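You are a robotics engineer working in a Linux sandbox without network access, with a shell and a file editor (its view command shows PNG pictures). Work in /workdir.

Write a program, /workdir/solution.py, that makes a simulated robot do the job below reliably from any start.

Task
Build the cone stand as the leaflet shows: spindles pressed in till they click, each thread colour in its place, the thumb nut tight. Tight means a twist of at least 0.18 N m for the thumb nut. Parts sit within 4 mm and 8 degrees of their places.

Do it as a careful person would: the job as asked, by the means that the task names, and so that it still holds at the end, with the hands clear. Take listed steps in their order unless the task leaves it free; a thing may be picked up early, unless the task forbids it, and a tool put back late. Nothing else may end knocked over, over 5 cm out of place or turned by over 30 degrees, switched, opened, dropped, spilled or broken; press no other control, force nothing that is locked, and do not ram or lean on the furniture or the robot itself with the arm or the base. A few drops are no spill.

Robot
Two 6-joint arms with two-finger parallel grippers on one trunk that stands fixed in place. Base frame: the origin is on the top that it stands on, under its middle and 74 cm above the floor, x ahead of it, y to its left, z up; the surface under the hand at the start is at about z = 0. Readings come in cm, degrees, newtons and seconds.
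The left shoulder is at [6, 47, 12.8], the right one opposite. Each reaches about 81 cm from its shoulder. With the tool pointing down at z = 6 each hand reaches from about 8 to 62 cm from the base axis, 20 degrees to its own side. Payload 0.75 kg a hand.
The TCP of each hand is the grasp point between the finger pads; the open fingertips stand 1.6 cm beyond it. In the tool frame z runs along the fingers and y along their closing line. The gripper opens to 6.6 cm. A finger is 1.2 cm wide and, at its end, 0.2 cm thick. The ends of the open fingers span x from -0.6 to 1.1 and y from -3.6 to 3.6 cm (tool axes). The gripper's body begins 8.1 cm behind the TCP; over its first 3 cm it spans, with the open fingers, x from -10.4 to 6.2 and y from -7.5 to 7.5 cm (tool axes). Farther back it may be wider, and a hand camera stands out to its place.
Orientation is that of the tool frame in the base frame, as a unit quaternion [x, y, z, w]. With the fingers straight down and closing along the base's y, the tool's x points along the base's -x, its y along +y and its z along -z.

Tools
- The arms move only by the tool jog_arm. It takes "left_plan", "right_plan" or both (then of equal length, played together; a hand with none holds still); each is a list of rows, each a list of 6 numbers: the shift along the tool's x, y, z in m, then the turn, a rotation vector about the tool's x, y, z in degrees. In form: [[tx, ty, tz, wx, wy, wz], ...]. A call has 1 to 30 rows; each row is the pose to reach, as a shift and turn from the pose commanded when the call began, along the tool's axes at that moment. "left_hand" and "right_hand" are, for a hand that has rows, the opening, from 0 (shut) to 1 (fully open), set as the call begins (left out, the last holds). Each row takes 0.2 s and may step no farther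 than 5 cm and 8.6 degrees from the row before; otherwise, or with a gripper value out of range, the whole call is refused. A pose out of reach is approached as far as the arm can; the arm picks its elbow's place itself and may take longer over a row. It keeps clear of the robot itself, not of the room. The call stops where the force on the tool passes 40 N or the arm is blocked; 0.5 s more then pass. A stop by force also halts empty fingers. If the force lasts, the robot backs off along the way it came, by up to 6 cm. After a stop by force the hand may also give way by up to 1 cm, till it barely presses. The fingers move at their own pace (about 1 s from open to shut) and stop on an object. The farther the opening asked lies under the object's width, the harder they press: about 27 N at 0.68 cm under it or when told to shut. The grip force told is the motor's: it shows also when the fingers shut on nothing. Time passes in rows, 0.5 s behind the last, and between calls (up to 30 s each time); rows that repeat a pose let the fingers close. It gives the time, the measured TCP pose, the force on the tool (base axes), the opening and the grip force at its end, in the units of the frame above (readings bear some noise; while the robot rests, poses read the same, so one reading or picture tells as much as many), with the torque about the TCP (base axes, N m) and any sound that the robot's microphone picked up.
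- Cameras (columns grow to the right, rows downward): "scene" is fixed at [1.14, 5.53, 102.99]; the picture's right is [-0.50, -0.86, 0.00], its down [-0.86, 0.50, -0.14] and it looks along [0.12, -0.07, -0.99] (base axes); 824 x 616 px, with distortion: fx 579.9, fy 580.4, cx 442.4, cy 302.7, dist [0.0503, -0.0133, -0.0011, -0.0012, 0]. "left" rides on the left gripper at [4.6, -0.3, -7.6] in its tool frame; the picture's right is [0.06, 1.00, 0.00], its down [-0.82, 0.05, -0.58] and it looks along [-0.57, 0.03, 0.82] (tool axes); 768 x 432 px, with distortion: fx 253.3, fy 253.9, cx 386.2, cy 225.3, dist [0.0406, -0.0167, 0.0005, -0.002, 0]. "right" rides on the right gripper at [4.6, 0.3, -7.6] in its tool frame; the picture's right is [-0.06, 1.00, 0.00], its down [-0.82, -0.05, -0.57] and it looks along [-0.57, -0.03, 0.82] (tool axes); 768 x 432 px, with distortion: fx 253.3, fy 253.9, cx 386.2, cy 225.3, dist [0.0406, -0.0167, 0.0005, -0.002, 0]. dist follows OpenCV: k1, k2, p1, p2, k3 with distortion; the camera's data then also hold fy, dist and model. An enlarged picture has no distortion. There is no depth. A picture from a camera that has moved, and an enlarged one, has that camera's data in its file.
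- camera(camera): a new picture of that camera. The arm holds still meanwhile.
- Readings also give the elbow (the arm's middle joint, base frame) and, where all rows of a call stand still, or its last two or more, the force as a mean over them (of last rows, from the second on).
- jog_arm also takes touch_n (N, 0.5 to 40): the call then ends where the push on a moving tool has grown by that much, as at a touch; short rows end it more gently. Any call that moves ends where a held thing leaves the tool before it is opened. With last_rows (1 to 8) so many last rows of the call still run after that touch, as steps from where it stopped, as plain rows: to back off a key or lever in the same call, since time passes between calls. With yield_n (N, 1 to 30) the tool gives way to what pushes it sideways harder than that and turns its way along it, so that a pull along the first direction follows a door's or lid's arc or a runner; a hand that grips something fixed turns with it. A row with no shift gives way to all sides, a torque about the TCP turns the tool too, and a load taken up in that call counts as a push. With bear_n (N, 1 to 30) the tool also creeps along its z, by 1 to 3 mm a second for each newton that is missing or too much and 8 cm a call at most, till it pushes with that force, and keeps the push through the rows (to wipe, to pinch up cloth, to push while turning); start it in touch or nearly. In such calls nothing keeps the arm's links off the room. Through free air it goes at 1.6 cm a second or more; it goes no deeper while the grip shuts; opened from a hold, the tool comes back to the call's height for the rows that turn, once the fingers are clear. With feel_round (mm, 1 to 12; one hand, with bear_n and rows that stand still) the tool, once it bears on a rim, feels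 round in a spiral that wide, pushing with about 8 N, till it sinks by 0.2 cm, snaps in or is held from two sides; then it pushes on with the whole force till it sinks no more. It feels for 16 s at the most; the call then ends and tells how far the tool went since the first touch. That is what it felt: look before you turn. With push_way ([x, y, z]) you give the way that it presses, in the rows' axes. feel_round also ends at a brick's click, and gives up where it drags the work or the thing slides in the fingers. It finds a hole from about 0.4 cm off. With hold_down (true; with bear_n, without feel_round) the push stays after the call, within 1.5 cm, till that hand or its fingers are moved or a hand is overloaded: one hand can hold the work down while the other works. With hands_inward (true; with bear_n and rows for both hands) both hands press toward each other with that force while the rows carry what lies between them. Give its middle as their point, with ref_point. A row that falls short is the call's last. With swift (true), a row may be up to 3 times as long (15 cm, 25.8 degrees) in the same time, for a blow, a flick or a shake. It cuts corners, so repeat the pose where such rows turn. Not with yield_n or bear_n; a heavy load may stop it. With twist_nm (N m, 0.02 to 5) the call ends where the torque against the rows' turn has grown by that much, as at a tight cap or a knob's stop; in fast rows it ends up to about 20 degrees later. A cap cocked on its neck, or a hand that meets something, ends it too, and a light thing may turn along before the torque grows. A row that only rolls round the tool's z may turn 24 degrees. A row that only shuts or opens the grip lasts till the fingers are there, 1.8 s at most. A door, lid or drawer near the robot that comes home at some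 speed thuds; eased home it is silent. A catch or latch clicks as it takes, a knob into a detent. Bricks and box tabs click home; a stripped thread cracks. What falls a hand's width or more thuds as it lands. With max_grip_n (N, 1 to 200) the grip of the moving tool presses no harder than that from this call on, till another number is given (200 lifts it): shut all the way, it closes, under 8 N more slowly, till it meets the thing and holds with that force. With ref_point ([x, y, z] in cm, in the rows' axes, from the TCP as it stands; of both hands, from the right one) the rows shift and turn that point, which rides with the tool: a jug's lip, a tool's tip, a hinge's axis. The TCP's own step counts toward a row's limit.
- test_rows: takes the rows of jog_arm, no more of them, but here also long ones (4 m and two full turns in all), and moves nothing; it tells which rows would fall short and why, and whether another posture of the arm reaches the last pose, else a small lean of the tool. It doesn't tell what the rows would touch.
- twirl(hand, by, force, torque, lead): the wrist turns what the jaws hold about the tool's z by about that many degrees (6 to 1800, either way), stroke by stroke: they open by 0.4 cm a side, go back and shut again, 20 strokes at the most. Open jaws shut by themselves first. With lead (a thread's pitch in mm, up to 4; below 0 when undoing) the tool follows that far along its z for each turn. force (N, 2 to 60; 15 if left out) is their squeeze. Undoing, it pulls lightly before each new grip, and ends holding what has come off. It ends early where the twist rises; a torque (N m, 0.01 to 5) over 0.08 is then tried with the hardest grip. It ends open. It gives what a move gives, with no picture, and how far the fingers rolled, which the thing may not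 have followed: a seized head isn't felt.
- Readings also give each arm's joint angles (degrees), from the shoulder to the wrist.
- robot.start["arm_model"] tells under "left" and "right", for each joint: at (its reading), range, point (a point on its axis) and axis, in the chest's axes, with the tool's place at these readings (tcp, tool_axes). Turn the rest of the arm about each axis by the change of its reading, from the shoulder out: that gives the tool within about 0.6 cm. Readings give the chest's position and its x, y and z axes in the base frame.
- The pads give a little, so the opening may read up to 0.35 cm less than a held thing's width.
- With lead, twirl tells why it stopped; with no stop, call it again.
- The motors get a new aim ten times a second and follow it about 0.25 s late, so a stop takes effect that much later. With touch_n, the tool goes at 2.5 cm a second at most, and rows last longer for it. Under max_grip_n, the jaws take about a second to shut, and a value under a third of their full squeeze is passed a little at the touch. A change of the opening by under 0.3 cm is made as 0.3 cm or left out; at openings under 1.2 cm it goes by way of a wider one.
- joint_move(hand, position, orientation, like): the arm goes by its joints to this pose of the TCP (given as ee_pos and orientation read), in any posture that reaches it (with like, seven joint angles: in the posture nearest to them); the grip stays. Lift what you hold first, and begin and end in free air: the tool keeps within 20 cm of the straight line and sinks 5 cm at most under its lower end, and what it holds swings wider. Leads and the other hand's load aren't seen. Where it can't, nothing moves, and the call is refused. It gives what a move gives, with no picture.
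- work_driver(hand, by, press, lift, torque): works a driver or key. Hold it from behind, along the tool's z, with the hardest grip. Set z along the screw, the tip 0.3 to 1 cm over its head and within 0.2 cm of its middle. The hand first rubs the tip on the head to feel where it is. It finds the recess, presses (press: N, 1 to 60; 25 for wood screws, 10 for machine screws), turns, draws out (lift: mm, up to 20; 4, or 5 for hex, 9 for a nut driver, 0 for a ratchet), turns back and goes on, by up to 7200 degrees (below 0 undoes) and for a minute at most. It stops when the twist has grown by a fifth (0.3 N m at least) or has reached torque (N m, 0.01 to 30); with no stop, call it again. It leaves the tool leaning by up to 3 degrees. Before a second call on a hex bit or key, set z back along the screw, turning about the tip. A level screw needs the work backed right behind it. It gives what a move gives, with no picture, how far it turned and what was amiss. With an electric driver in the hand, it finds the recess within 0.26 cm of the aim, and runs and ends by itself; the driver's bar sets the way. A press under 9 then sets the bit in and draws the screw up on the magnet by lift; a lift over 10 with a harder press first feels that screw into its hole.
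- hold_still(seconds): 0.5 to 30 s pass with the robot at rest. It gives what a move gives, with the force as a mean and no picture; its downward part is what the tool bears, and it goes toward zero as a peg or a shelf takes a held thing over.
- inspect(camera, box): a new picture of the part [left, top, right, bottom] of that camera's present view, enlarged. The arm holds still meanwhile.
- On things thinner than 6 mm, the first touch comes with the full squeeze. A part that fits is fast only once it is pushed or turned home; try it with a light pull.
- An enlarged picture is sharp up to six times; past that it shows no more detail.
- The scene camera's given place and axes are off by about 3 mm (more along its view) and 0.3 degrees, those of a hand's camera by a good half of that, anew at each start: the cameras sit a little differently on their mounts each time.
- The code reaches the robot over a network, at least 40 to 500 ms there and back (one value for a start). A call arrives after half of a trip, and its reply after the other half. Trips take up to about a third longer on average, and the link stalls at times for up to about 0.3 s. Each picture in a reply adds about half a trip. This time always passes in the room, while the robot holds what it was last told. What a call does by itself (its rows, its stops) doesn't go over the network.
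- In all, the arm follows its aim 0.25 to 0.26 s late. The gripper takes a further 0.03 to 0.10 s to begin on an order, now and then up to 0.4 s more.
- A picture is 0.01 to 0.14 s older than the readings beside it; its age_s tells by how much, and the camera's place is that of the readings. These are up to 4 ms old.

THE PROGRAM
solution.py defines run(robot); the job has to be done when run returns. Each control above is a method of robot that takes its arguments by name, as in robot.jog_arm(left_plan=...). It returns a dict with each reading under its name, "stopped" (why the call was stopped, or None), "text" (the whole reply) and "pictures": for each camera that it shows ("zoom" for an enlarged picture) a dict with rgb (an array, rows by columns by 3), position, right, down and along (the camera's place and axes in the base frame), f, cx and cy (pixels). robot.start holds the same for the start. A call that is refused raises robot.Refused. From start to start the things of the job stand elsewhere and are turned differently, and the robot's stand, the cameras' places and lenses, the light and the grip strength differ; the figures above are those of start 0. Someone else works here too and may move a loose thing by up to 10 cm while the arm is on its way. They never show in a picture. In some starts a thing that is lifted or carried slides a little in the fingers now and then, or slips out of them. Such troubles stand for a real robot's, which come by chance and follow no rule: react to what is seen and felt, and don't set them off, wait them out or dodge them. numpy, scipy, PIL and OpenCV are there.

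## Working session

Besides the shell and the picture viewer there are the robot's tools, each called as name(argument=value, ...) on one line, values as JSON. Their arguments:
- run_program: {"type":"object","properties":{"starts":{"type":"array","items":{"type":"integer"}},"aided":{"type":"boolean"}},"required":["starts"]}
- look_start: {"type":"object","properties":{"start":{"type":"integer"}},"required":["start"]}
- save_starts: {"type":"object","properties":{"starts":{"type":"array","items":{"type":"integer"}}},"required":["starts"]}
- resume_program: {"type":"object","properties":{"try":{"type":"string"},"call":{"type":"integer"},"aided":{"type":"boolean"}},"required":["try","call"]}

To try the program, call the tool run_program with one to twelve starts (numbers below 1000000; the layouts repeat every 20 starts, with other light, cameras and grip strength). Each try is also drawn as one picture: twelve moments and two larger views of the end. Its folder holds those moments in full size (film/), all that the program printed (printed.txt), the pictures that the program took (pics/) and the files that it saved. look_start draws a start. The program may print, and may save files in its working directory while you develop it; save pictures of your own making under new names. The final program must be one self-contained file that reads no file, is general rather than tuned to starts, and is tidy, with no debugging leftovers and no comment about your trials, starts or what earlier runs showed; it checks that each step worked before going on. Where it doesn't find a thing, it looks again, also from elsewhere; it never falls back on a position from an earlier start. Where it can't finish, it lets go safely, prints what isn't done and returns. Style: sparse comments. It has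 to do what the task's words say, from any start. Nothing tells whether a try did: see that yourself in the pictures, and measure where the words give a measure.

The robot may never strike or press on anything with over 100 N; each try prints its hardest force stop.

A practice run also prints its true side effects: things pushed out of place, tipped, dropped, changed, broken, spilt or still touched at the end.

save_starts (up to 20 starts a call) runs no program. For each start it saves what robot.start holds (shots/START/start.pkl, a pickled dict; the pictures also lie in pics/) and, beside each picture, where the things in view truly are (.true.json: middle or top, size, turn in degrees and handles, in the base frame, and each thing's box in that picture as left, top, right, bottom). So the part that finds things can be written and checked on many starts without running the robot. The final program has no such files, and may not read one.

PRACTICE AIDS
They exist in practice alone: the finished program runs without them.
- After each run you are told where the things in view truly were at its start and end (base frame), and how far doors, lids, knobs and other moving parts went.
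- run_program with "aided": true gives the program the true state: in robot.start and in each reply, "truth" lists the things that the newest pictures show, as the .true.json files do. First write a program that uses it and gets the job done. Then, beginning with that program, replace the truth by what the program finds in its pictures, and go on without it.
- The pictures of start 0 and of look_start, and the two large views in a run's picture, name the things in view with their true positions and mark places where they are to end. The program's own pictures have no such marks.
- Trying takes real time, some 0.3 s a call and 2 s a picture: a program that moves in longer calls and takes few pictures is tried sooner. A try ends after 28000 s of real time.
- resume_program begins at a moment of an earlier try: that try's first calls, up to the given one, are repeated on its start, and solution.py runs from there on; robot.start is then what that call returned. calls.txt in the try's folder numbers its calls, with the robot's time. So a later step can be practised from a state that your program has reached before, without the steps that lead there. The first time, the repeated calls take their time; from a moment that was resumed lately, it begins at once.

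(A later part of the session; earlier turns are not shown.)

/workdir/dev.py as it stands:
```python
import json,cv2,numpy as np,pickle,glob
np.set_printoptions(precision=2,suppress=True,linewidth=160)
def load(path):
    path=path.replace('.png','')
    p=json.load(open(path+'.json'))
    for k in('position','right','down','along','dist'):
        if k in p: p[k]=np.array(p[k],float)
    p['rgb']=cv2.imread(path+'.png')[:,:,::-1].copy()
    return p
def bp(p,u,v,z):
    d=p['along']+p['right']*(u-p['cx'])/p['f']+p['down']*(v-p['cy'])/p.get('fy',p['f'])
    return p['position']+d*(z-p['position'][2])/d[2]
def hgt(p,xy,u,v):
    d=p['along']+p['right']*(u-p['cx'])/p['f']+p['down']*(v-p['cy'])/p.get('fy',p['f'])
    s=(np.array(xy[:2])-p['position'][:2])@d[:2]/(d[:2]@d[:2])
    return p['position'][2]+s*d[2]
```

```bash
cd /workdir && cat src/d_arm.py src/e_room.py src/dev.py
```

```text
# ---------------------------------------------------------------- arms

UPPER_ARM, ELBOW_BEND, FOREARM, WRIST = 30.6, 11.23, 30.0, 19.97
LOWEST = np.array([-76, -100, 20, -165, 14, -170])  # the waist stops short of the robot's own body
HIGHEST = np.array([76, 66, 172, 165, 121, 170])
FRICTION = np.array([0.27, 0.55, 0.45, 0.06, 0.08, 0.2])
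UNFELT = np.array([0.04, 0.05, 0.06, 0.03, 0.03, 0.2])
GIVE = np.array([0, 0.19, 0.28, 0, 0, 0])  # degrees for each N m
WIDEST = 6.6
LEEWAY = 6.3  # how far the upper arm may lean out toward the wall on the right


def wrist_point(u):
    """The wrist's distance from the waist's axis and its height over the shoulder."""
    a, b = np.radians([u[1] + ELBOW_BEND, u[1] + u[2]])
    return UPPER_ARM * np.sin(a) + FOREARM * np.sin(b), UPPER_ARM * np.cos(a) + FOREARM * np.cos(b)


def fold(out, up):
    """Shoulder and elbow angles that put the wrist there."""
    bend = np.arccos(np.clip((out ** 2 + up ** 2 - UPPER_ARM ** 2 - FOREARM ** 2) / (2 * UPPER_ARM * FOREARM), -1, 1))
    rise = np.arctan2(out, up) - np.arctan2(FOREARM * np.sin(bend), UPPER_ARM + FOREARM * np.cos(bend))
    return np.degrees(rise) - ELBOW_BEND, np.degrees(bend) + ELBOW_BEND


class Arm:
    """Keeps the joint readings u, and a model of where the tool truly is for them."""

    def __init__(self, robot, name):
        self.robot, self.name = robot, name
        self.side = 1 if name == 'left' else -1
        self.shoulder = np.add(robot.start['chest position'], (6, 47 * self.side, 0))
        self.offsets, self.shift, self.fix = np.zeros(6), np.zeros(3), np.eye(4)
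        self.slack = np.zeros(6)
        self.held = self.grasp = self.width = self.pushed = None
        self.clicked = False
        self.leeway = LEEWAY if name == 'right' else 40
        self.failures = []  # postures at which something went wrong
        self.read(robot.start)
        self.lens = View(robot.start['pictures'][name])
        self.told_mount = inv(self.forward(self.u)) @ self.lens.T
        self.mount = self.told_mount.copy()
        self.home = np.array([-12 * self.side, -25, 105, 0, 85, 0.0])

    def forward(self, u):
        out, up = wrist_point(u)
        R = spin(u[0]) @ spin(u[1] + u[2], 1) @ spin(u[3]) @ spin(u[4], 1) @ spin(u[5])
        return pose(self.shoulder + put(spin(u[0]), (out, 0, up)) + WRIST * R[:3, 2], R)

    def inverse(self, T):
        wrist = T[:3, 3] - WRIST * T[:3, 2] - self.shoulder
        waist, (shoulder, elbow) = heading_of(wrist), fold(norm(wrist[:2]), wrist[2])
        M = spin(-shoulder - elbow, 1) @ spin(-waist) @ T
        return np.array([waist, shoulder, elbow, heading_of(M[:2, 2]), angle_of(M[:3, 2], UP),
                         heading_of((-M[2, 0], M[2, 1]))])

    def tool_at(self, u):
        return pose(self.shift) @ self.forward(u + self.offsets) @ self.fix

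    def joints_for(self, T):
        return self.inverse(pose(-self.shift) @ T @ inv(self.fix)) - self.offsets

    @property
    def tool(self):
        return self.tool_at(self.u)

    def elbow_room(self, u):
        return self.leeway + UPPER_ARM * np.sin(np.radians(u[:2] + self.offsets[:2])).prod()

    def reaches(self, u):
        return (u > LOWEST).all() and (u < HIGHEST).all() and u[2] + self.offsets[2] > ELBOW_BEND + 5 and self.elbow_room(u) > 0

    def strain(self, T):
        """How awkward the posture for T is; infinite out of reach."""
        u = self.joints_for(T)
        if not self.reaches(u):
            return np.inf
        spare = np.r_[np.minimum(u - LOWEST, HIGHEST - u), 2 * self.elbow_room(u)]
        cramps = np.r_[(62 - u[2]) / 14, (35 - u[4]) / 20, 1.4 - spare / (3, 4, 8, 8, 5, 8, 3)]
        failed = sum(abs(u - other).max() < 12 for other in self.failures)
        return (np.maximum(cramps, 0) ** 2).sum() + (u[3] / 90) ** 2 + (u[5] / 120) ** 2 + 3 * failed

    def bones(self, u):
        """Points along the middle of the upper arm and the forearm."""
        a = np.radians(u[1] + ELBOW_BEND)
        elbow = UPPER_ARM * np.array([np.sin(a), 0, np.cos(a)])
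        out, up = wrist_point(u)
        return self.shoulder + put(spin(u[0]), np.r_[np.linspace(elbow / 2, elbow, 4), np.linspace(elbow, (out, 0, up), 9)])

    def read(self, reply):
        self.reply = reply
        self.u = self.inverse(pose(reply[self.name + '_ee_pos'],
                                   Rotation.from_quat(reply[self.name + '_orientation']).as_matrix()))
        self.gap = reply[self.name + '_finger_gap']
        self.force, self.squeeze = np.array(reply[self.name + '_contact_force']), reply[self.name + '_grasp_force']
        self.clicked |= any(sound in reply.get('text', '') for sound in ('snap', 'click'))
        self.follow()

    def follow(self):
        if self.held:
            self.held.T = self.tool @ inv(self.grasp)

    def aim(self, u, slack):
        """The command that brings the soft joints to rest at u, given the way each last turned."""
        return self.forward(u + np.array([0, -0.02 * wrist_point(u)[0], -0.58, 0, -0.12, 0]) + FRICTION * slack)

    def rows(self, path):
        """Rows for as much of the path as one call takes, and the way each joint has last turned at its postures."""
        rest, slack = self.u if self.pushed is None else self.pushed, self.slack
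        back = inv(self.aim(rest, slack))
        poses, slacks = [np.eye(4)], []
        for u in path:
            turning = abs(u - rest) > UNFELT
            rest, slack = np.where(turning, u, rest), np.where(turning, np.sign(u - rest), slack)
            A, B = poses[-1], back @ self.aim(rest, slack)
            count = int(max(norm((B - A)[:3, 3]) / 4.9, norm(angles(inv(A) @ B)) / 8.5)) + 1
            if len(poses) + count > 31:
                break
            poses += [between(A, B, (k + 1) / count) for k in range(count)]
            slacks.append(slack)
        return [(T[:3, 3] / 100).tolist() + angles(T).tolist() for T in poses[1:]], slacks

    def play(self, path, gap=None, touching=False, **options):
        """Runs through the joint readings of the path; says why if it was stopped.

        A touching tool may end short of the path's end, and the next move sets out from that end.
        """
        if gap is not None:
            options[self.name + '_hand'] = float(np.clip(gap / WIDEST, 0, 1))
        while len(path):
            rows, slacks = self.rows(path)
            part, path = np.split(np.array(path), [len(slacks)])
            before = self.u, self.slack  #dev
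            try:
                self.read(self.robot.jog_arm(**{self.name + '_plan': rows}, **options))
            except self.robot.Refused as error:
                raise Trouble('a move was refused: %s' % error)
            DEV.keep('moves', (self.name, before, part, slacks[-1], self.u, options, {k: v for k, v in self.reply.items() if k != 'pictures'}))  #dev
            DEV.heard(self)  #dev
            stopped = self.reply['stopped']
            self.slack = slacks[norm(part - self.u, axis=1).argmin() if stopped else -1]
            self.pushed = part[-1] if touching and not stopped else None
            if self.held and (self.gap < 0.6 or 'left the tool' in str(stopped)):
                raise self.dropped()
            if 'upper arm' in str(stopped) and self.elbow_room(self.u) < 4:
                self.leeway -= self.elbow_room(self.u) + 1.5
            if stopped:
                return stopped

    def dropped(self):
        thing, self.held = self.held, None
        thing.T = raised(thing.T, MAT - thing.corners[:, 2].min())
        return Lost(thing)

    def paced(self, at, pace):
        """Rows along the joint path at(0..1), about pace cm apart, that ease in and out."""
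        shares = np.linspace(0, 1, 41)
        poses = [self.forward(at(s)) for s in shares]
        steps = [max(norm(A[:3, 3] - B[:3, 3]), 0.5 * norm(angles(inv(A) @ B))) + 1e-6 for A, B in zip(poses, poses[1:])]
        count = int(sum(steps) / pace * 1.2) + 2
        eased = np.cumsum(np.minimum(np.minimum(np.arange(count) + 1, (count - np.arange(count)) ** 1.5 / 2), 2.5))
        eased = np.interp(eased / eased[-1] * sum(steps), np.r_[0, np.cumsum(steps)], shares)
        return [at(s) for s in eased]

    def straight(self, T, pace=1.5):
        start = self.tool
        return self.paced(lambda share: self.joints_for(between(start, T, share)), pace)

    def slide(self, T, pace=1.5, **options):
        path = self.straight(T, pace)
        if not all((u > LOWEST - 5).all() and (u < HIGHEST + 4).all() for u in path):
            raise Trouble('a straight move is out of reach')
        return self.play(path, **options)

    def rates(self, point):
        """How a point of the tool shifts and how the tool turns for a degree of each joint."""
        T = self.tool
        moved = [self.tool_at(self.u + step) for step in 0.1 * np.eye(6)]
        return np.array([np.r_[put(M, point) - put(T, point), angles(M @ inv(T))] for M in moved]).T / 0.1

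    def steered(self, T, point):
        """Readings that put a point of the tool where it is at T, if possible without the sticky waist and elbow."""
        miss = np.r_[put(T, point) - put(self.tool, point), angles(T @ inv(self.tool))]
        rates, weights = self.rates(point) * (0, 1, 0, 1, 1, 1), np.repeat((200, 1), 3)
        step = np.linalg.lstsq(rates * weights[:, None], miss * weights, rcond=None)[0]
        return self.u + step if norm((miss - rates @ step)[3:]) < 2 else self.joints_for(T)

    def trim(self, T, point, within=0.1, tries=2):
        """Brings a point of the tool onto its place at T, in height only roughly."""
        for _ in range(tries):
            miss = put(T, point) - put(self.tool, point)
            DEV.note('  trim', miss, angles(T @ inv(self.tool)))  #dev
            if norm(miss[:2]) < within and abs(miss[2]) < 0.2:
                break
            self.play([self.steered(raised(T, -miss[2] * (abs(miss[2]) < 0.2)), point)] * 2)

    def creep(self, T, point):
        """A short step toward T that adds to the push of the steps before it."""
        start = self.u if self.pushed is None else self.pushed
        self.play([start + self.steered(T, point) - self.u] * 2, touching=True)

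    def relax(self):
        if self.pushed is not None:
            self.play(np.linspace(self.pushed, self.u, 3)[1:])

    def bear(self, T, point, newtons):
        """Presses straight down with a point of the tool, which keeps its place at T but for the height."""
        u = self.joints_for(raised(T, put(self.tool, point)[2] - put(T, point)[2]))
        u = u - GIVE * newtons * np.degrees(self.rates(point)[2]) / 100
        self.play(np.linspace(self.u if self.pushed is None else self.pushed, u, 4)[1:], touching=True)

    def jaws(self, gap, **options):
        touching = self.pushed is not None
        self.play([self.pushed if touching else self.u] * 3, gap, touching, **options)

    def trust(self, view):
        """Corrects the model by the true pose of the camera in its latest view."""
        self.fix = self.fix @ inv(self.tool) @ view.T @ inv(self.mount)
        self.follow()

    def screens(self):
        upper = pose(self.shoulder) @ spin(self.u[0]) @ spin(self.u[1] + ELBOW_BEND, 1)
        lower = upper @ pose(UPPER_ARM * UP) @ spin(self.u[2] - ELBOW_BEND, 1)
        return [(hand_solid(round(self.gap, 1)), self.tool, 0.25), (LIMB, upper, 0), (LIMB, lower, 0)]

    def cloud(self):
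        sleeve = lathe((-3, 3), (0, 4.5), (3, 3), sides=6)
        return np.vstack([put(self.tool, hand_solid(round(self.gap)).cloud), (self.bones(self.u)[:, None] + sleeve).reshape(-1, 3)])

    @property
    def load(self):
        return self.held and (self.held.kind.solid, self.grasp)

    def look(self, points=None):
        """A picture by the hand's camera, enlarged round the points if there are any."""
        self.lens.T = self.tool @ self.mount
        frame = None if points is None else zoom_box(self.lens, points)
        if frame:
            reply = self.robot.inspect(camera=self.name, box=frame)
        else:
            reply = self.robot.camera(camera=self.name)
        DEV.truth = reply.get('truth', [])  #dev
        view = View(reply['pictures']['zoom' if frame else self.name])
        self.u = self.inverse(view.T @ inv(self.told_mount))
        self.follow()
        view.T, view.mount, view.hand = self.tool @ self.mount, self.mount, hand_solid(round(self.gap, 1))
        return view


def zoom_box(view, points):
    uv = np.clip(view.project(points), 0, view.size)
    half = np.maximum((uv.max(0) - uv.min(0)) / 2, view.size / 9)
    half = view.size * (half / view.size).max()
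    if half[0] < 0.42 * view.size[0]:
        centre = np.clip((uv.max(0) + uv.min(0)) / 2, half, view.size - half)
        return [int(v) for v in np.r_[centre - half, centre + half]]


# ---------------------------------------------------------------- the room and ways through it

SWEEP = np.array([1, 1, 1, 0.5, 0.5, 0.4])


def explore(start, goal, advance):
    """Grows a tree of free moves from each end, toward random postures, till they meet. Gives waypoints or None."""
    random, trees = np.random.default_rng(), ([[start]], [[goal]])
    low, high = np.maximum(np.minimum(start, goal) - 35, LOWEST), np.minimum(np.maximum(start, goal) + 35, HIGHEST)
    for count in range(500):
        target, tips = random.uniform(low, high), [None, None]
        for side in (count % 2, 1 - count % 2):
            near = min(trees[side], key=lambda branch: norm((branch[-1] - target) * SWEEP))
            target = advance(near[-1], target)
            tips[side] = near + [target]
            trees[side].append(tips[side])
        if np.allclose(tips[0][-1], tips[1][-1]):
            way, short = tips[0] + tips[1][-2::-1], [start]
            while len(way) > 1:
                way = way[next((k for k in range(len(way) - 1, 1, -1) if np.allclose(advance(way[0], way[k]), way[k])), 1):]
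                short.append(way[0])
            DEV.note('  explored', count, len(short))  #dev
            return short


class Room:
    """The arms and everything they must keep clear of."""

    def __init__(self, robot):
        self.robot = robot
        self.arms = [Arm(robot, 'left'), Arm(robot, 'right')]
        self.things, self.mat = [], None
        self.misses = []  # kinds and places at which a close look found nothing
        self.scene_shift, self.first_scene, self.changes = np.zeros(3), None, None
        self.furniture = [(TRUNK, np.eye(4))] + [(ARM_FOOT, pose(arm.shoulder * (1, 1, 0))) for arm in self.arms]

    def other(self, arm):
        return self.arms[arm is self.arms[0]]

    def all(self, kind):
        return [thing for thing in self.things if thing.kind is kind]

    @property
    def base(self):
        return self.all(BASE)[0]

    def riders(self, carrier):
        return [each for thing in self.things if thing.carrier is carrier for each in [thing] + self.riders(thing)]

    def loose(self, kind):
        return [thing for thing in self.all(kind) if thing not in self.riders(self.base)]

    def move(self, thing, T):
        change = T @ inv(thing.T)
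        for each in [thing] + self.riders(thing):
            each.T = change @ each.T

    def floors(self, point):
        """The heights of what a part over the point may rest on: the mat, the bare table or the base."""
        off_mat, off_base = self.mat.beyond(point).max(), self.base.beyond(point).max()
        holds = {MAT: off_mat < 1 and off_base > -1, 0: off_mat > 0.5, MAT + PLATE: off_base < 0.5}
        return [height for height in holds if holds[height]]

    def scene(self):
        reply = self.robot.camera(camera='scene')
        DEV.truth = reply.get('truth', [])  #dev
        view = View(reply['pictures']['scene'])
        view.T = pose(self.scene_shift) @ view.T
        covered = np.zeros(view.image.shape, np.float32)
        for solid, T, _ in self.arms[0].screens() + self.arms[1].screens():
            cv2.fillConvexPoly(covered, cv2.convexHull(view.project(put(T, solid.corners)).astype(np.int32)), (1, 1, 1))
        shades = np.where(covered, np.nan, np.log(view.image + 10))
        self.first_scene = shades if self.first_scene is None else np.where(np.isnan(self.first_scene), shades, self.first_scene)
        change = shades - self.first_scene
        self.changes = view, np.nan_to_num(np.minimum(abs(change - np.nanmedian(change, (0, 1))).max(2) / 0.15, 1), nan=0.6)
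        return view

    def novelty(self, points):
        """How much the scene camera's picture of the points has changed since the start, from 0 to 1."""
        view, changes = self.changes
        uv = view.project(points)
        return np.where(view.shows(uv), view.sample(uv[None], changes)[0], 0.6).mean()

    def screens(self, but=()):
        return ([(thing.kind.solid, thing.T, 0.1) for thing in self.things if thing not in but]
                + [screen for arm in self.arms if arm not in but for screen in arm.screens()] + [(TRUNK, np.eye(4), 0.3)])

    def solids(self, but=()):
        solids = self.furniture + [(thing.kind.solid, thing.T) for thing in self.things if thing not in but]
        if self.mat:
            invaded = CLUTTER.distance(self.mat.T, np.array([thing.middle for thing in self.things])) < 3
            solids += [(RESTS, self.mat.T)] + [(CLUTTER, self.mat.T)] * (not invaded)
        return solids

    def taken(self, point, but=()):
        return any(solid.distance(T, point[None]) < 0.3 for solid, T in self.solids(but) if solid not in (RESTS, CLUTTER))

    def cloud(self, arm=None, but=()):
        """Surface points of all things, and of the arm that is not this one."""
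        points = [put(T, solid.cloud) for solid, T in self.solids(but)]
        return np.vstack(points + [self.other(arm).cloud()] if arm else points)

    def clearance(self, arm, u, gap, cloud, load=None, floor=MAT):
        """The room left round the arm at u, and round its load: a solid with the tool's pose in its frame."""
        T, hand = arm.tool_at(u), hand_solid(round(gap, 1))
        heights = put(T, hand.corners)[:, 2] - floor
        high = cloud[cloud[:, 2] > 9]
        room = [hand.distance(T, cloud, HAND_MARGINS), heights[2 * len(FINGER):].min() - 1,
                heights.min() + 0.6, arm.elbow_room(u) + 2.2, norm(high[:, None] - arm.bones(u)[-6:], axis=2).min() - 4.5]
        if load:
            solid, at = load[0], T @ inv(load[1])
            room += [solid.distance(at, cloud), put(at, solid.corners)[:, 2].min() - floor]
        return min(room)

    def route(self, arm, goal):
        """Joint waypoints to the goal: up, over and down as low as leaves room, else any way round."""
        cloud, start = self.cloud(arm, [arm.held]), arm.u
        ends = [(arm.forward(u)[:3, 3], self.clearance(arm, u, arm.gap, cloud, arm.load)) for u in (start, goal)]

        def lifted(u, height, farthest):
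            out = min(wrist_point(u)[0], farthest, np.sqrt(max(59.5 ** 2 - height ** 2, 0)))
            while arm.elbow_room(np.r_[u[0], fold(out, height)]) < 0.5:
                out += 1
            shift = put(spin(u[0]), (out - wrist_point(u)[0], 0, height - wrist_point(u)[1]))
            return np.clip(arm.inverse(pose(shift) @ arm.forward(u)), LOWEST, HIGHEST)

        def advance(a, b, room):
            """The last posture on the way from a to b that leaves the room, or near the ends nearly as much as they do."""
            for u in np.linspace(a, b, int(abs((b - a) * SWEEP).max() / 1.6) + 2)[1:]:
                wanted = min(room, *(spare - 0.3 + 0.05 * room * norm(arm.forward(u)[:3, 3] - end) for end, spare in ends))
                if self.clearance(arm, u, arm.gap, cloud, arm.load) < wanted or wrist_point(u)[1] > 52:
                    break
                a = u
            return a

        ways = [[start, goal]]
        for farthest, rise in [(60, rise) for rise in (0, 3, 7, 12, 18)] + [(38, rise) for rise in (3, 10, 20)]:
            height = min(max(wrist_point(u)[1] for u in (start, goal)) + rise, 48)
            ways.append([start] + [lifted(u, height, out) for u, out in (
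                (start, 60), (start, farthest), (goal, farthest), (goal, 60))] + [goal])
        for room, way in product((2.4, 1.6), ways):
            if all(np.allclose(advance(a, b, room), b) for a, b in zip(way, way[1:])):
                return way
        DEV.note('explore', np.array([e[1] for e in ends]))  #dev
        return explore(start, goal, lambda a, b: advance(a, b, 1.6))

    def travel(self, arm, goal, gap=None, alone=False):
        """Moves through free air to a tool pose or to joint readings. An idle arm in the way is parked first."""
        if np.shape(goal) == (4, 4):
            if norm(goal[:3, 3] - arm.tool[:3, 3]) > 8:
                arm.fix = np.eye(4)
            goal = arm.joints_for(goal)
        other = self.other(arm)
        alone = alone or other.held or other.pushed is not None
        if not alone and self.clearance(arm, goal, WIDEST, other.cloud(), arm.load, -9) < 2:
            self.park(other, True)
        way = self.route(arm, goal)
        if way is None and not alone and self.park(other, True):
            way = self.route(arm, goal)
        if way is None:
            raise Trouble('no free way for the %s arm' % arm.name)
        way = np.array(way)
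        along = np.r_[0, np.cumsum(norm(np.diff(way, axis=0), axis=1) + 1e-6)]
        path = arm.paced(lambda s: np.array([np.interp(s * along[-1], along, joint) for joint in way.T]), 3.0)
        stopped = arm.play(path, gap)
        if stopped or norm(arm.forward(arm.u)[:3, 3] - arm.forward(goal)[:3, 3]) > 2:
            DEV.note('travel', arm.reply['text'])  #dev
            raise Trouble('the %s arm did not get there: %s' % (arm.name, stopped))

    def park(self, arm, alone=False):
        if abs(arm.u - arm.home).max() > 5:
            self.travel(arm, arm.home, alone=alone)
            return True


class Dev:
    skip = (); first = 0; calls = 0; truth = []; now = 0
    def stage(self, room, tag):
        dev_save(room, tag); self.troubles = max(self.troubles - 1, 0)
    def trouble(self, room, error):
        self.note('TROUBLE', repr(error)[:150], 'call', self.calls); dev_truth('trouble', [getattr(error, 'thing', Thing('none', 0, 0)).name])
        self.troubles += 1
        assert self.troubles < self.most
    def nut(self, arm, tag):
        o = []
        for t in arm.reply.get('truth') or []:
            if t['name'] == 'thumb nut': o += [t['centre'], t['yaw']]
            if t['name'] in ('cone stand base', 'thread guide bar'): o += [t['name'][-3:], t['yaw'], t['tilt']]
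        self.note(tag[:60], *o, 'Fz', arm.force[2], 'Tz', arm.reply[arm.name + '_ft_torque'][2], 'gap', arm.gap, arm.reply[arm.name + '_grasp_force'])
    def nut_test(self, *a): pass
    on = False; troubles = 0; most = 5; n = 0; log = []; tag = ''
    def overlay(self, links, D, matched, owner):
        self.last = (links, D, matched, owner)
    def draw(self, name):
        links, D, matched, owner = self.last; ims = {}
        for k, (view, edges, place) in enumerate(links):
            im = ims.setdefault(id(view), view.rgb[:, :, ::-1].copy())
            if len(edges):
                for p, ok in zip(view.trace(place(D), edges)[0], matched[owner == k]):
                    cv2.circle(im, (int(p[0] * 16), int(p[1] * 16)), 20, (0, 200, 0) if ok else (0, 0, 255), -1, cv2.LINE_AA, 4)
        for j, im in enumerate(ims.values()):
            cv2.imwrite('%s_%d.jpg' % (name, j), im)
    def shot(self, tag):
        self.n += 1; self.draw('f%03d_%s' % (self.n, tag.replace(' ', '')))
    def note(self, *a):
        with open('notes.txt', 'a') as f:
            f.write(' '.join(np.array2string(np.asarray(x), precision=2, suppress_small=True, max_line_width=300) if isinstance(x, (np.ndarray, float, np.floating)) else str(x) for x in a) + '\n')
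    def heard(self, arm):
        extra = [l for l in arm.reply['text'].split('\n') if not l.startswith(('left_', 'right_', 'time', 'chest')) and 'joints allow' not in l]
        if extra: self.note('  !!', arm.name, 'call', self.calls, ' / '.join(extra)[:200])
    def keep(self, name, x):
        import pickle
        with open(name + '.pkl', 'ab') as f: pickle.dump(x, f)
DEV = Dev()
def dev_truth(tag, names=None):
    for t in DEV.truth:
        if 'foot_top_z' in t and (names is None or t['name'].split()[-1] in [n.split()[-1] for n in names]): DEV.note('   TRUE', tag, t['name'], t['centre'], t['yaw'], t['tilt'], t['foot_top_z'])
def dev_near(part):
    for t in DEV.truth:
        if 'foot_top_z' in t and t['name'].split()[-1] == part.name.split()[-1] and norm(np.array(t['centre'][:2]) - part.middle[:2]) < 5: DEV.note('   TRUE', t['name'], t['centre'], t['yaw'], t['tilt'], t['foot_top_z'])
def dev_say(arm, tag):
    DEV.note(' >', tag, 'tcp', arm.tool[:3, 3], 'tilt', angles(arm.tool @ spin(180, 1)), 'F', arm.force, 'gap', arm.gap)
KINDS = [BASE, SPINDLE, PAD, HOLDER, *CONES, MAST, BAR, NUT, BLOCK, LEAFLET]
def dev_save(room, tag):
    import pickle
    st = dict(things=[(t.name, KINDS.index(t.kind), t.T, room.things.index(t.carrier) if t.carrier else None) for t in room.things], scene=room.scene_shift, first=room.first_scene if tag == 'ready' else None, mat=room.mat.T,
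              arms=[{**{k: getattr(a, k) for k in ('offsets', 'shift', 'fix', 'slack', 'grasp', 'width', 'mount', 'told_mount', 'u', 'gap', 'pushed', 'leeway')}, 'held': room.things.index(a.held) if a.held else None,
                     'lens': (a.lens.f, a.lens.centre, a.lens.distortion)} for a in room.arms], calls=DEV.calls)
    pickle.dump(st, open('state_%s.pkl' % tag, 'wb')); DEV.note('STATE', tag, 'call', DEV.calls, 'time', DEV.now)
def dev_load(robot, st):
    start = dict(robot.start)
    if 'chest position' not in start: start['chest position'] = (0, 0, 12.8)
    pic = dict(rgb=np.zeros((432, 768, 3), np.uint8), right=(1, 0, 0), down=(0, 1, 0), along=(0, 0, 1), position=(0, 0, 0), f=1, cx=1, cy=1)
    start['pictures'] = dict(left=pic, right=pic)
    for h in ('left', 'right'):
        for k, v in (('_ee_pos', (30, 0, 20)), ('_orientation', (0, 1, 0, 0)), ('_finger_gap', 6.6), ('_contact_force', (0, 0, 0)), ('_grasp_force', 0)): start.setdefault(h + k, v)
    robot.start = start
    room = Room(robot); room.scene_shift = st['scene']; room.mat = Thing('mat', BOARD, st['mat'])
    room.things = [Thing(n, KINDS[k], T) for n, k, T, b in st['things']]
    for t, (n, k, T, b) in zip(room.things, st['things']): t.carrier = None if b is None else room.things[b]
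    for a, d in zip(room.arms, st['arms']):
        d = dict(d); h = d.pop('held'); a.lens.f, a.lens.centre, a.lens.distortion = d.pop('lens')
        for k, v in d.items(): setattr(a, k, v)
        a.held = None if h is None else room.things[h]
    DEV.calls = st['calls']
    return room
class Counted:
    def __init__(s, robot): s.r = robot; s.start = robot.start; s.Refused = robot.Refused; DEV.calls = 0
    def __getattr__(s, n):
        def call(**k):
            DEV.calls += 1; r = getattr(s.r, n)(**k); DEV.now = r.get('time', DEV.now); return r
        return call
def dev_guard(f):
    def run(robot):
        try: f(Counted(robot))
        except Exception as e:
            import traceback; DEV.note('CRASH', traceback.format_exc()); print('CRASH', repr(e)[:150])
    return run
```

```bash
cd /workdir && cat src/g_find.py
```

```text
# ---------------------------------------------------------------- finding things

def grounded(kind, R, place, floor):
    """The pose of a part that is turned as R, touches the floor and has its middle over the place."""
    T = pose(R=R) @ pose(-kind.solid.middle)
    return pose((*place[:2], floor - put(T, kind.solid.corners)[:, 2].min())) @ T


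def resting(kind, place, yaw, fallen=False, floor=MAT):
    """The pose of a part that stands or lies on its side."""
    R = spin(yaw)
    if fallen:
        z0, r0, z1, r1, _ = kind.flanks[0]
        R = R @ spin(90 + np.degrees(np.arctan2(r0 - r1, z1 - z0)), 0)
    return grounded(kind, R, place, floor)


def footings(room, view, kind, T, floor):
    """The poses that look like T in the view and in which the part would rest. The floor is for parts that stay put."""
    middle, upright = put(T, kind.solid.middle), T[2, 2] > 0.8
    if upright or not kind.round:
        axis = T[:3, abs(T[2, :3]).argmax()]
        T = about(middle, tipped(axis * np.sign(axis[2]), UP)) @ T

    def lowered(T, height):
        ray = middle - view.T[:3, 3]
        return pose(ray * (height - put(T, kind.solid.corners)[:, 2].min()) / ray[2]) @ T

    if kind in (BASE, LEAFLET, BLOCK) or kind is SPINDLE and upright:
        return [lowered(T, floor)]
    if kind is MAST:
        on_rests = RESTS.distance(room.mat.T, put(lowered(T, 0.9), kind.solid.cloud)) < 0.1
        return [lowered(T, RESTS.high[2] if on_rests else MAT)]
    found = [lowered(T, height) for height in (MAT, 0, MAT + PLATE)
             if height in room.floors(put(lowered(T, height), kind.solid.middle))]
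    place, radius = put(lowered(T, MAT / 2), kind.solid.middle), kind.solid.high[0]
    beyond = room.mat.beyond(place)
    for side in np.flatnonzero((beyond > -0.6) & (beyond.max() < radius + 2)) if upright and kind.round else ():
        outward = room.mat.T[:3, side] * np.sign(room.mat.T[:3, side] @ (place - room.mat.middle))
        run = radius + np.clip(beyond[side] - 0.2 * kind.solid.middle[2], 0, radius)
        found.append(lowered(about(middle, tipped(UP, UP + outward * MAT / run)) @ T, 0))
    return found


def refine(view, kind, T, screens, rise=0.3, tilt=0.5, reaches=(0.6, 0.4, 0.25, 0.15)):
    """Fits a part's edges, starting from T. Gives the share of them that match and its pose."""
    middle = put(T, kind.solid.middle)
    changes, matched = align([(view, edges_in(view, kind, T, screens), lambda D: inv(view.T) @ about(middle, D[0]) @ T)],
                             [(0.6, 0.6, rise, tilt, tilt, 0.01 if kind.round and T[2, 2] > 0.9 else 5)], reaches)
    return share_of(matched), about(middle, changes[0]) @ T


def visible(view, kind, T, screens):
    return in_sight(view, put(T, kind.fixed[::3, :3]), screens).mean()


def spot(room, view, kind, poses, radius, but=(), moved=False):
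    """The likeliest part of that kind round the poses that is not known yet: its merit and its pose."""
    screens, floor = room.screens(but), put(poses[0], kind.solid.corners)[:, 2].min()
    step = 0.6 if norm(kind.solid.high - kind.solid.low) > 16 and kind is not MAST else 0.35

    def doubt(T):
        middle = put(T, kind.solid.middle)
        missed = sum(other is kind and norm(place - middle) < 2.5 for other, place in room.misses)
        far = np.clip(0.012 * (room.mat.beyond(middle).max() - 5) if room.mat else 0, 0, 0.15)
        return far + 0.08 * missed + (0.3 * max(0.7 - room.novelty(put(T, kind.solid.cloud[::5])), 0) if moved else 0)

    def appraised(T):
        share, T = refine(view, kind, T, screens, *((0.05, 0.1) if kind is SPINDLE else (0.25, 2.5 if kind.round else 0.1)))
        crowded = (moved or radius > 5) and any(other.kind.solid.distance(other.T, put(T, kind.solid.cloud)) < -0.5
                                                for other in room.things if other not in but)
        return (share + outline_scores(view, kind, T, np.zeros((1, 3)), step, screens)[0]) / 2 - doubt(T) - 0.15 * crowded, T

    found = []
    scanned = sorted(scan(view, kind, poses, radius, step)[:400], key=lambda pair: 2 * doubt(pair[1]) - pair[0])
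    for T in poses[:1] * (radius < 5) + [T for _, T in scanned]:
        if len(found) == 6:
            break
        if not room.taken(put(T, kind.solid.middle), but) and visible(view, kind, T, screens) > 0.4:
            options = [appraised(F) for F in footings(room, view, kind, T, floor) if not room.taken(put(F, kind.solid.middle), but)]
            found += [likeliest(options)] if options else []
    DEV.cands = np.array([f[0] for f in sorted(found, key=lambda pair: -pair[0])])  #dev
    for merit, T in sorted(found, key=lambda pair: -pair[0])[:2]:
        if 0.45 < merit < 0.8:
            along = np.outer((-2.4, -1.2, 1.2, 2.4) if kind in (SPINDLE, MAST) and abs(T[2, 2]) < 0.5 else (), T[:3, 2])
            found += [appraised(pose(shift) @ T) for shift in np.r_[lathe((0, 2 * step), sides=4), along]]
    return likeliest(found)


def likeliest(found):
    return max(found, key=lambda pair: pair[0], default=(0, None))


PARTS = [('base', BASE, 1), ('leaflet', LEAFLET, 1), ('spindle block', BLOCK, 1), ('red cone', CONES[0], 1),
         ('yellow cone', CONES[1], 1), ('blue cone', CONES[2], 1), ('guide bar', BAR, 1), ('foam pad', PAD, 3),
         ('cone holder', HOLDER, 3), ('mast', MAST, 1), ('thumb nut', NUT, 1)]


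def stances(kind, place, any_way=False, floor=MAT):
    """The ways in which a part may rest at the place: as laid out, or in any way."""
    if kind is LEAFLET:
        return [resting(kind, place, 0, floor=0)]
    if not any_way:
        yaws = (0,) if kind.round or kind is BLOCK else (0, 180)
        return [resting(kind, place, yaw, kind is MAST, RESTS.high[2] if kind is MAST else floor) for yaw in yaws]
    if kind.round:
        fallen = range(0, 180 if kind is SPINDLE else 360, 12) if kind.flanks else ()
        return [resting(kind, place, 0, floor=floor)] * (kind is not SPINDLE) + [resting(kind, place, yaw, True, floor) for yaw in fallen]
    return [resting(kind, place, yaw, kind is MAST, floor) for yaw in range(0, 360, 5)]


def swivelled(kind, T, most):
    """T, and the poses in which the part would rest there if it had been pushed round by up to that much."""
    middle = put(T, kind.solid.middle)
    if kind.round and T[2, 2] > 0.9:
        return [T] + stances(kind, middle) * bool(T[2, 2] < 0.999)
    return [about(middle, spin(angle)) @ T for angle in sorted(range(-most, most + 1, 5), key=abs)]


def survey(room, views, least, any_way=False, parts=PARTS):
    """Adds the parts that are still unknown and show in the views. Gives the names of those that stay unknown."""
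    missing = []
    for name, kind, count in parts:
        for _ in range(count - len(room.all(kind))):
            place, radius = ((50, 0), 18) if kind is LEAFLET else ((26, 0), 44)
            merit, T = likeliest([spot(room, view, kind, stances(kind, place, any_way), radius) for view in views])
            if merit < least:
                missing.append(name)
                break
            DEV.note('found', name, merit, put(T, kind.solid.middle), heading_of(T[:3, 0]), DEV.cands[:3])  #dev
            room.things.append(Thing(name, kind, T))
            if kind is BLOCK:
                block = room.things[-1]
                room.things += [Thing('spindle', SPINDLE, block.T @ pose(hole), block) for hole in BLOCK_HOLES]
    return missing


def rise_over(room, arm, target):
    """Brings the arm's camera well above the target; whether it can get there."""
    poses = [sighting(arm, target, heading, tilt, 32) for heading in range(0, 360, 20) for tilt in (0, 15, 30, 45)]
    cloud = room.cloud(arm)
    for T in sorted(poses, key=lambda T: arm.strain(T) + T[2, 2] * 4)[:12]:
        if arm.strain(T) < 9 and room.clearance(arm, arm.joints_for(T), WIDEST, cloud) > 2:
            with suppress(Trouble):
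                room.travel(arm, T, WIDEST)
            return True
    return False


def overview(room, arm, first=()):
    """Pictures of the first places and of the arm's side of the table by its own camera."""
    for target in [*first, *(np.array([x, y * arm.side, 0]) for x, y in ((32, 24), (12, 22), (38, 5)))]:
        if rise_over(room, arm, target):
            yield arm.look()


def refresh(room, view):
    """Follows the loose things that have been moved, as far as the view shows them."""
    held = [arm.held for arm in room.arms]
    for thing in room.things:
        kind, screens = thing.kind, room.screens([thing])
        if thing.carrier or thing in held or kind is LEAFLET or visible(view, kind, thing.T, screens) < 0.5:
            continue
        if refine(view, kind, thing.T, screens, reaches=(0.6, 0.4, 0.25))[0] > 0.5:
            continue
        merit, T = spot(room, view, kind, swivelled(kind, thing.T, 30), 12, [thing] + room.riders(thing), True)
        DEV.note('refresh', thing.name, merit, T is not None and (T - thing.T)[:3, 3])  #dev
        if merit > 0.75 and norm(put(T, kind.solid.middle) - thing.middle) > 1.5:
            room.move(thing, T)


def looks_round(room, place):
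    """Pictures of the table: by the scene camera with the arms out of the way, then by the free hands' cameras."""
    for arm in room.arms:
        room.park(arm)
    yield room.scene()
    for arm in sorted(room.arms, key=lambda arm: norm(arm.shoulder - place)):
        if not arm.held:
            yield from overview(room, arm, [place])
            room.park(arm)


def look_again(room, thing):
    """Finds a thing that has been moved or has fallen: the pose on which the views agree best."""
    kind, own, base = thing.kind, [thing] + room.riders(thing), room.base
    if kind is SPINDLE:
        stays = [room.all(BLOCK)[0].T @ pose(hole) for hole in BLOCK_HOLES] + [base.T @ pose((*hole, SPINDLE_FOOT + 0.4)) for hole in HOLES]
        stays += [thing.T] * bool(thing.T[2, 2] < 0.8)
    else:
        stays = [thing.T]
    searches = [([T], 1.5, False) for T in stays] + [(stances(kind, thing.middle, True), 14, True)]
    if kind is not SPINDLE:
        searches += [(stances(kind, room.mat.middle), 46, True)]
    if kind.round:
        searches += [(stances(kind, base.middle, True, MAT + PLATE), 12, True)]
    views, guesses = [], []
    for view in looks_round(room, thing.middle):
        refresh(room, view)
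        screens = room.screens(own)
        for T, moved, merits in guesses:
            if visible(view, kind, T, screens) > 0.6:
                merits.append(spot(room, view, kind, [T], 1.5, own, moved)[0])
        for poses, radius, moved in searches + [(stances(kind, room.mat.middle, True), 44, True)] * (not views):
            merit, T = spot(room, view, kind, poses, radius, own, moved)
            if merit: DEV.note('again', thing.name, radius, len(poses), DEV.cands, merit, put(T, kind.solid.middle), T[:3, 2], room.novelty(put(T, kind.solid.cloud[::5])))  #dev
            if merit > 0.55:
                guesses.append((T, moved, [merit] + [spot(room, other, kind, [T], 1.5, own, moved)[0] for other, hiding in views
                                                     if visible(other, kind, T, hiding) > 0.6]))
            if merit > 0.85:
                break
        views.append((view, screens))
        rating, T = likeliest([((sum(merits) + max(merits) + 0.4) / (len(merits) + 2), T) for T, _, merits in guesses])
        DEV.note('rating', rating, rating and put(T, kind.solid.middle))  #dev
        if rating > 0.7:
            break
    if rating > 0.52 and (kind is not BASE or norm((T - thing.T)[:2]) > 1.5):
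        room.move(thing, T)
```

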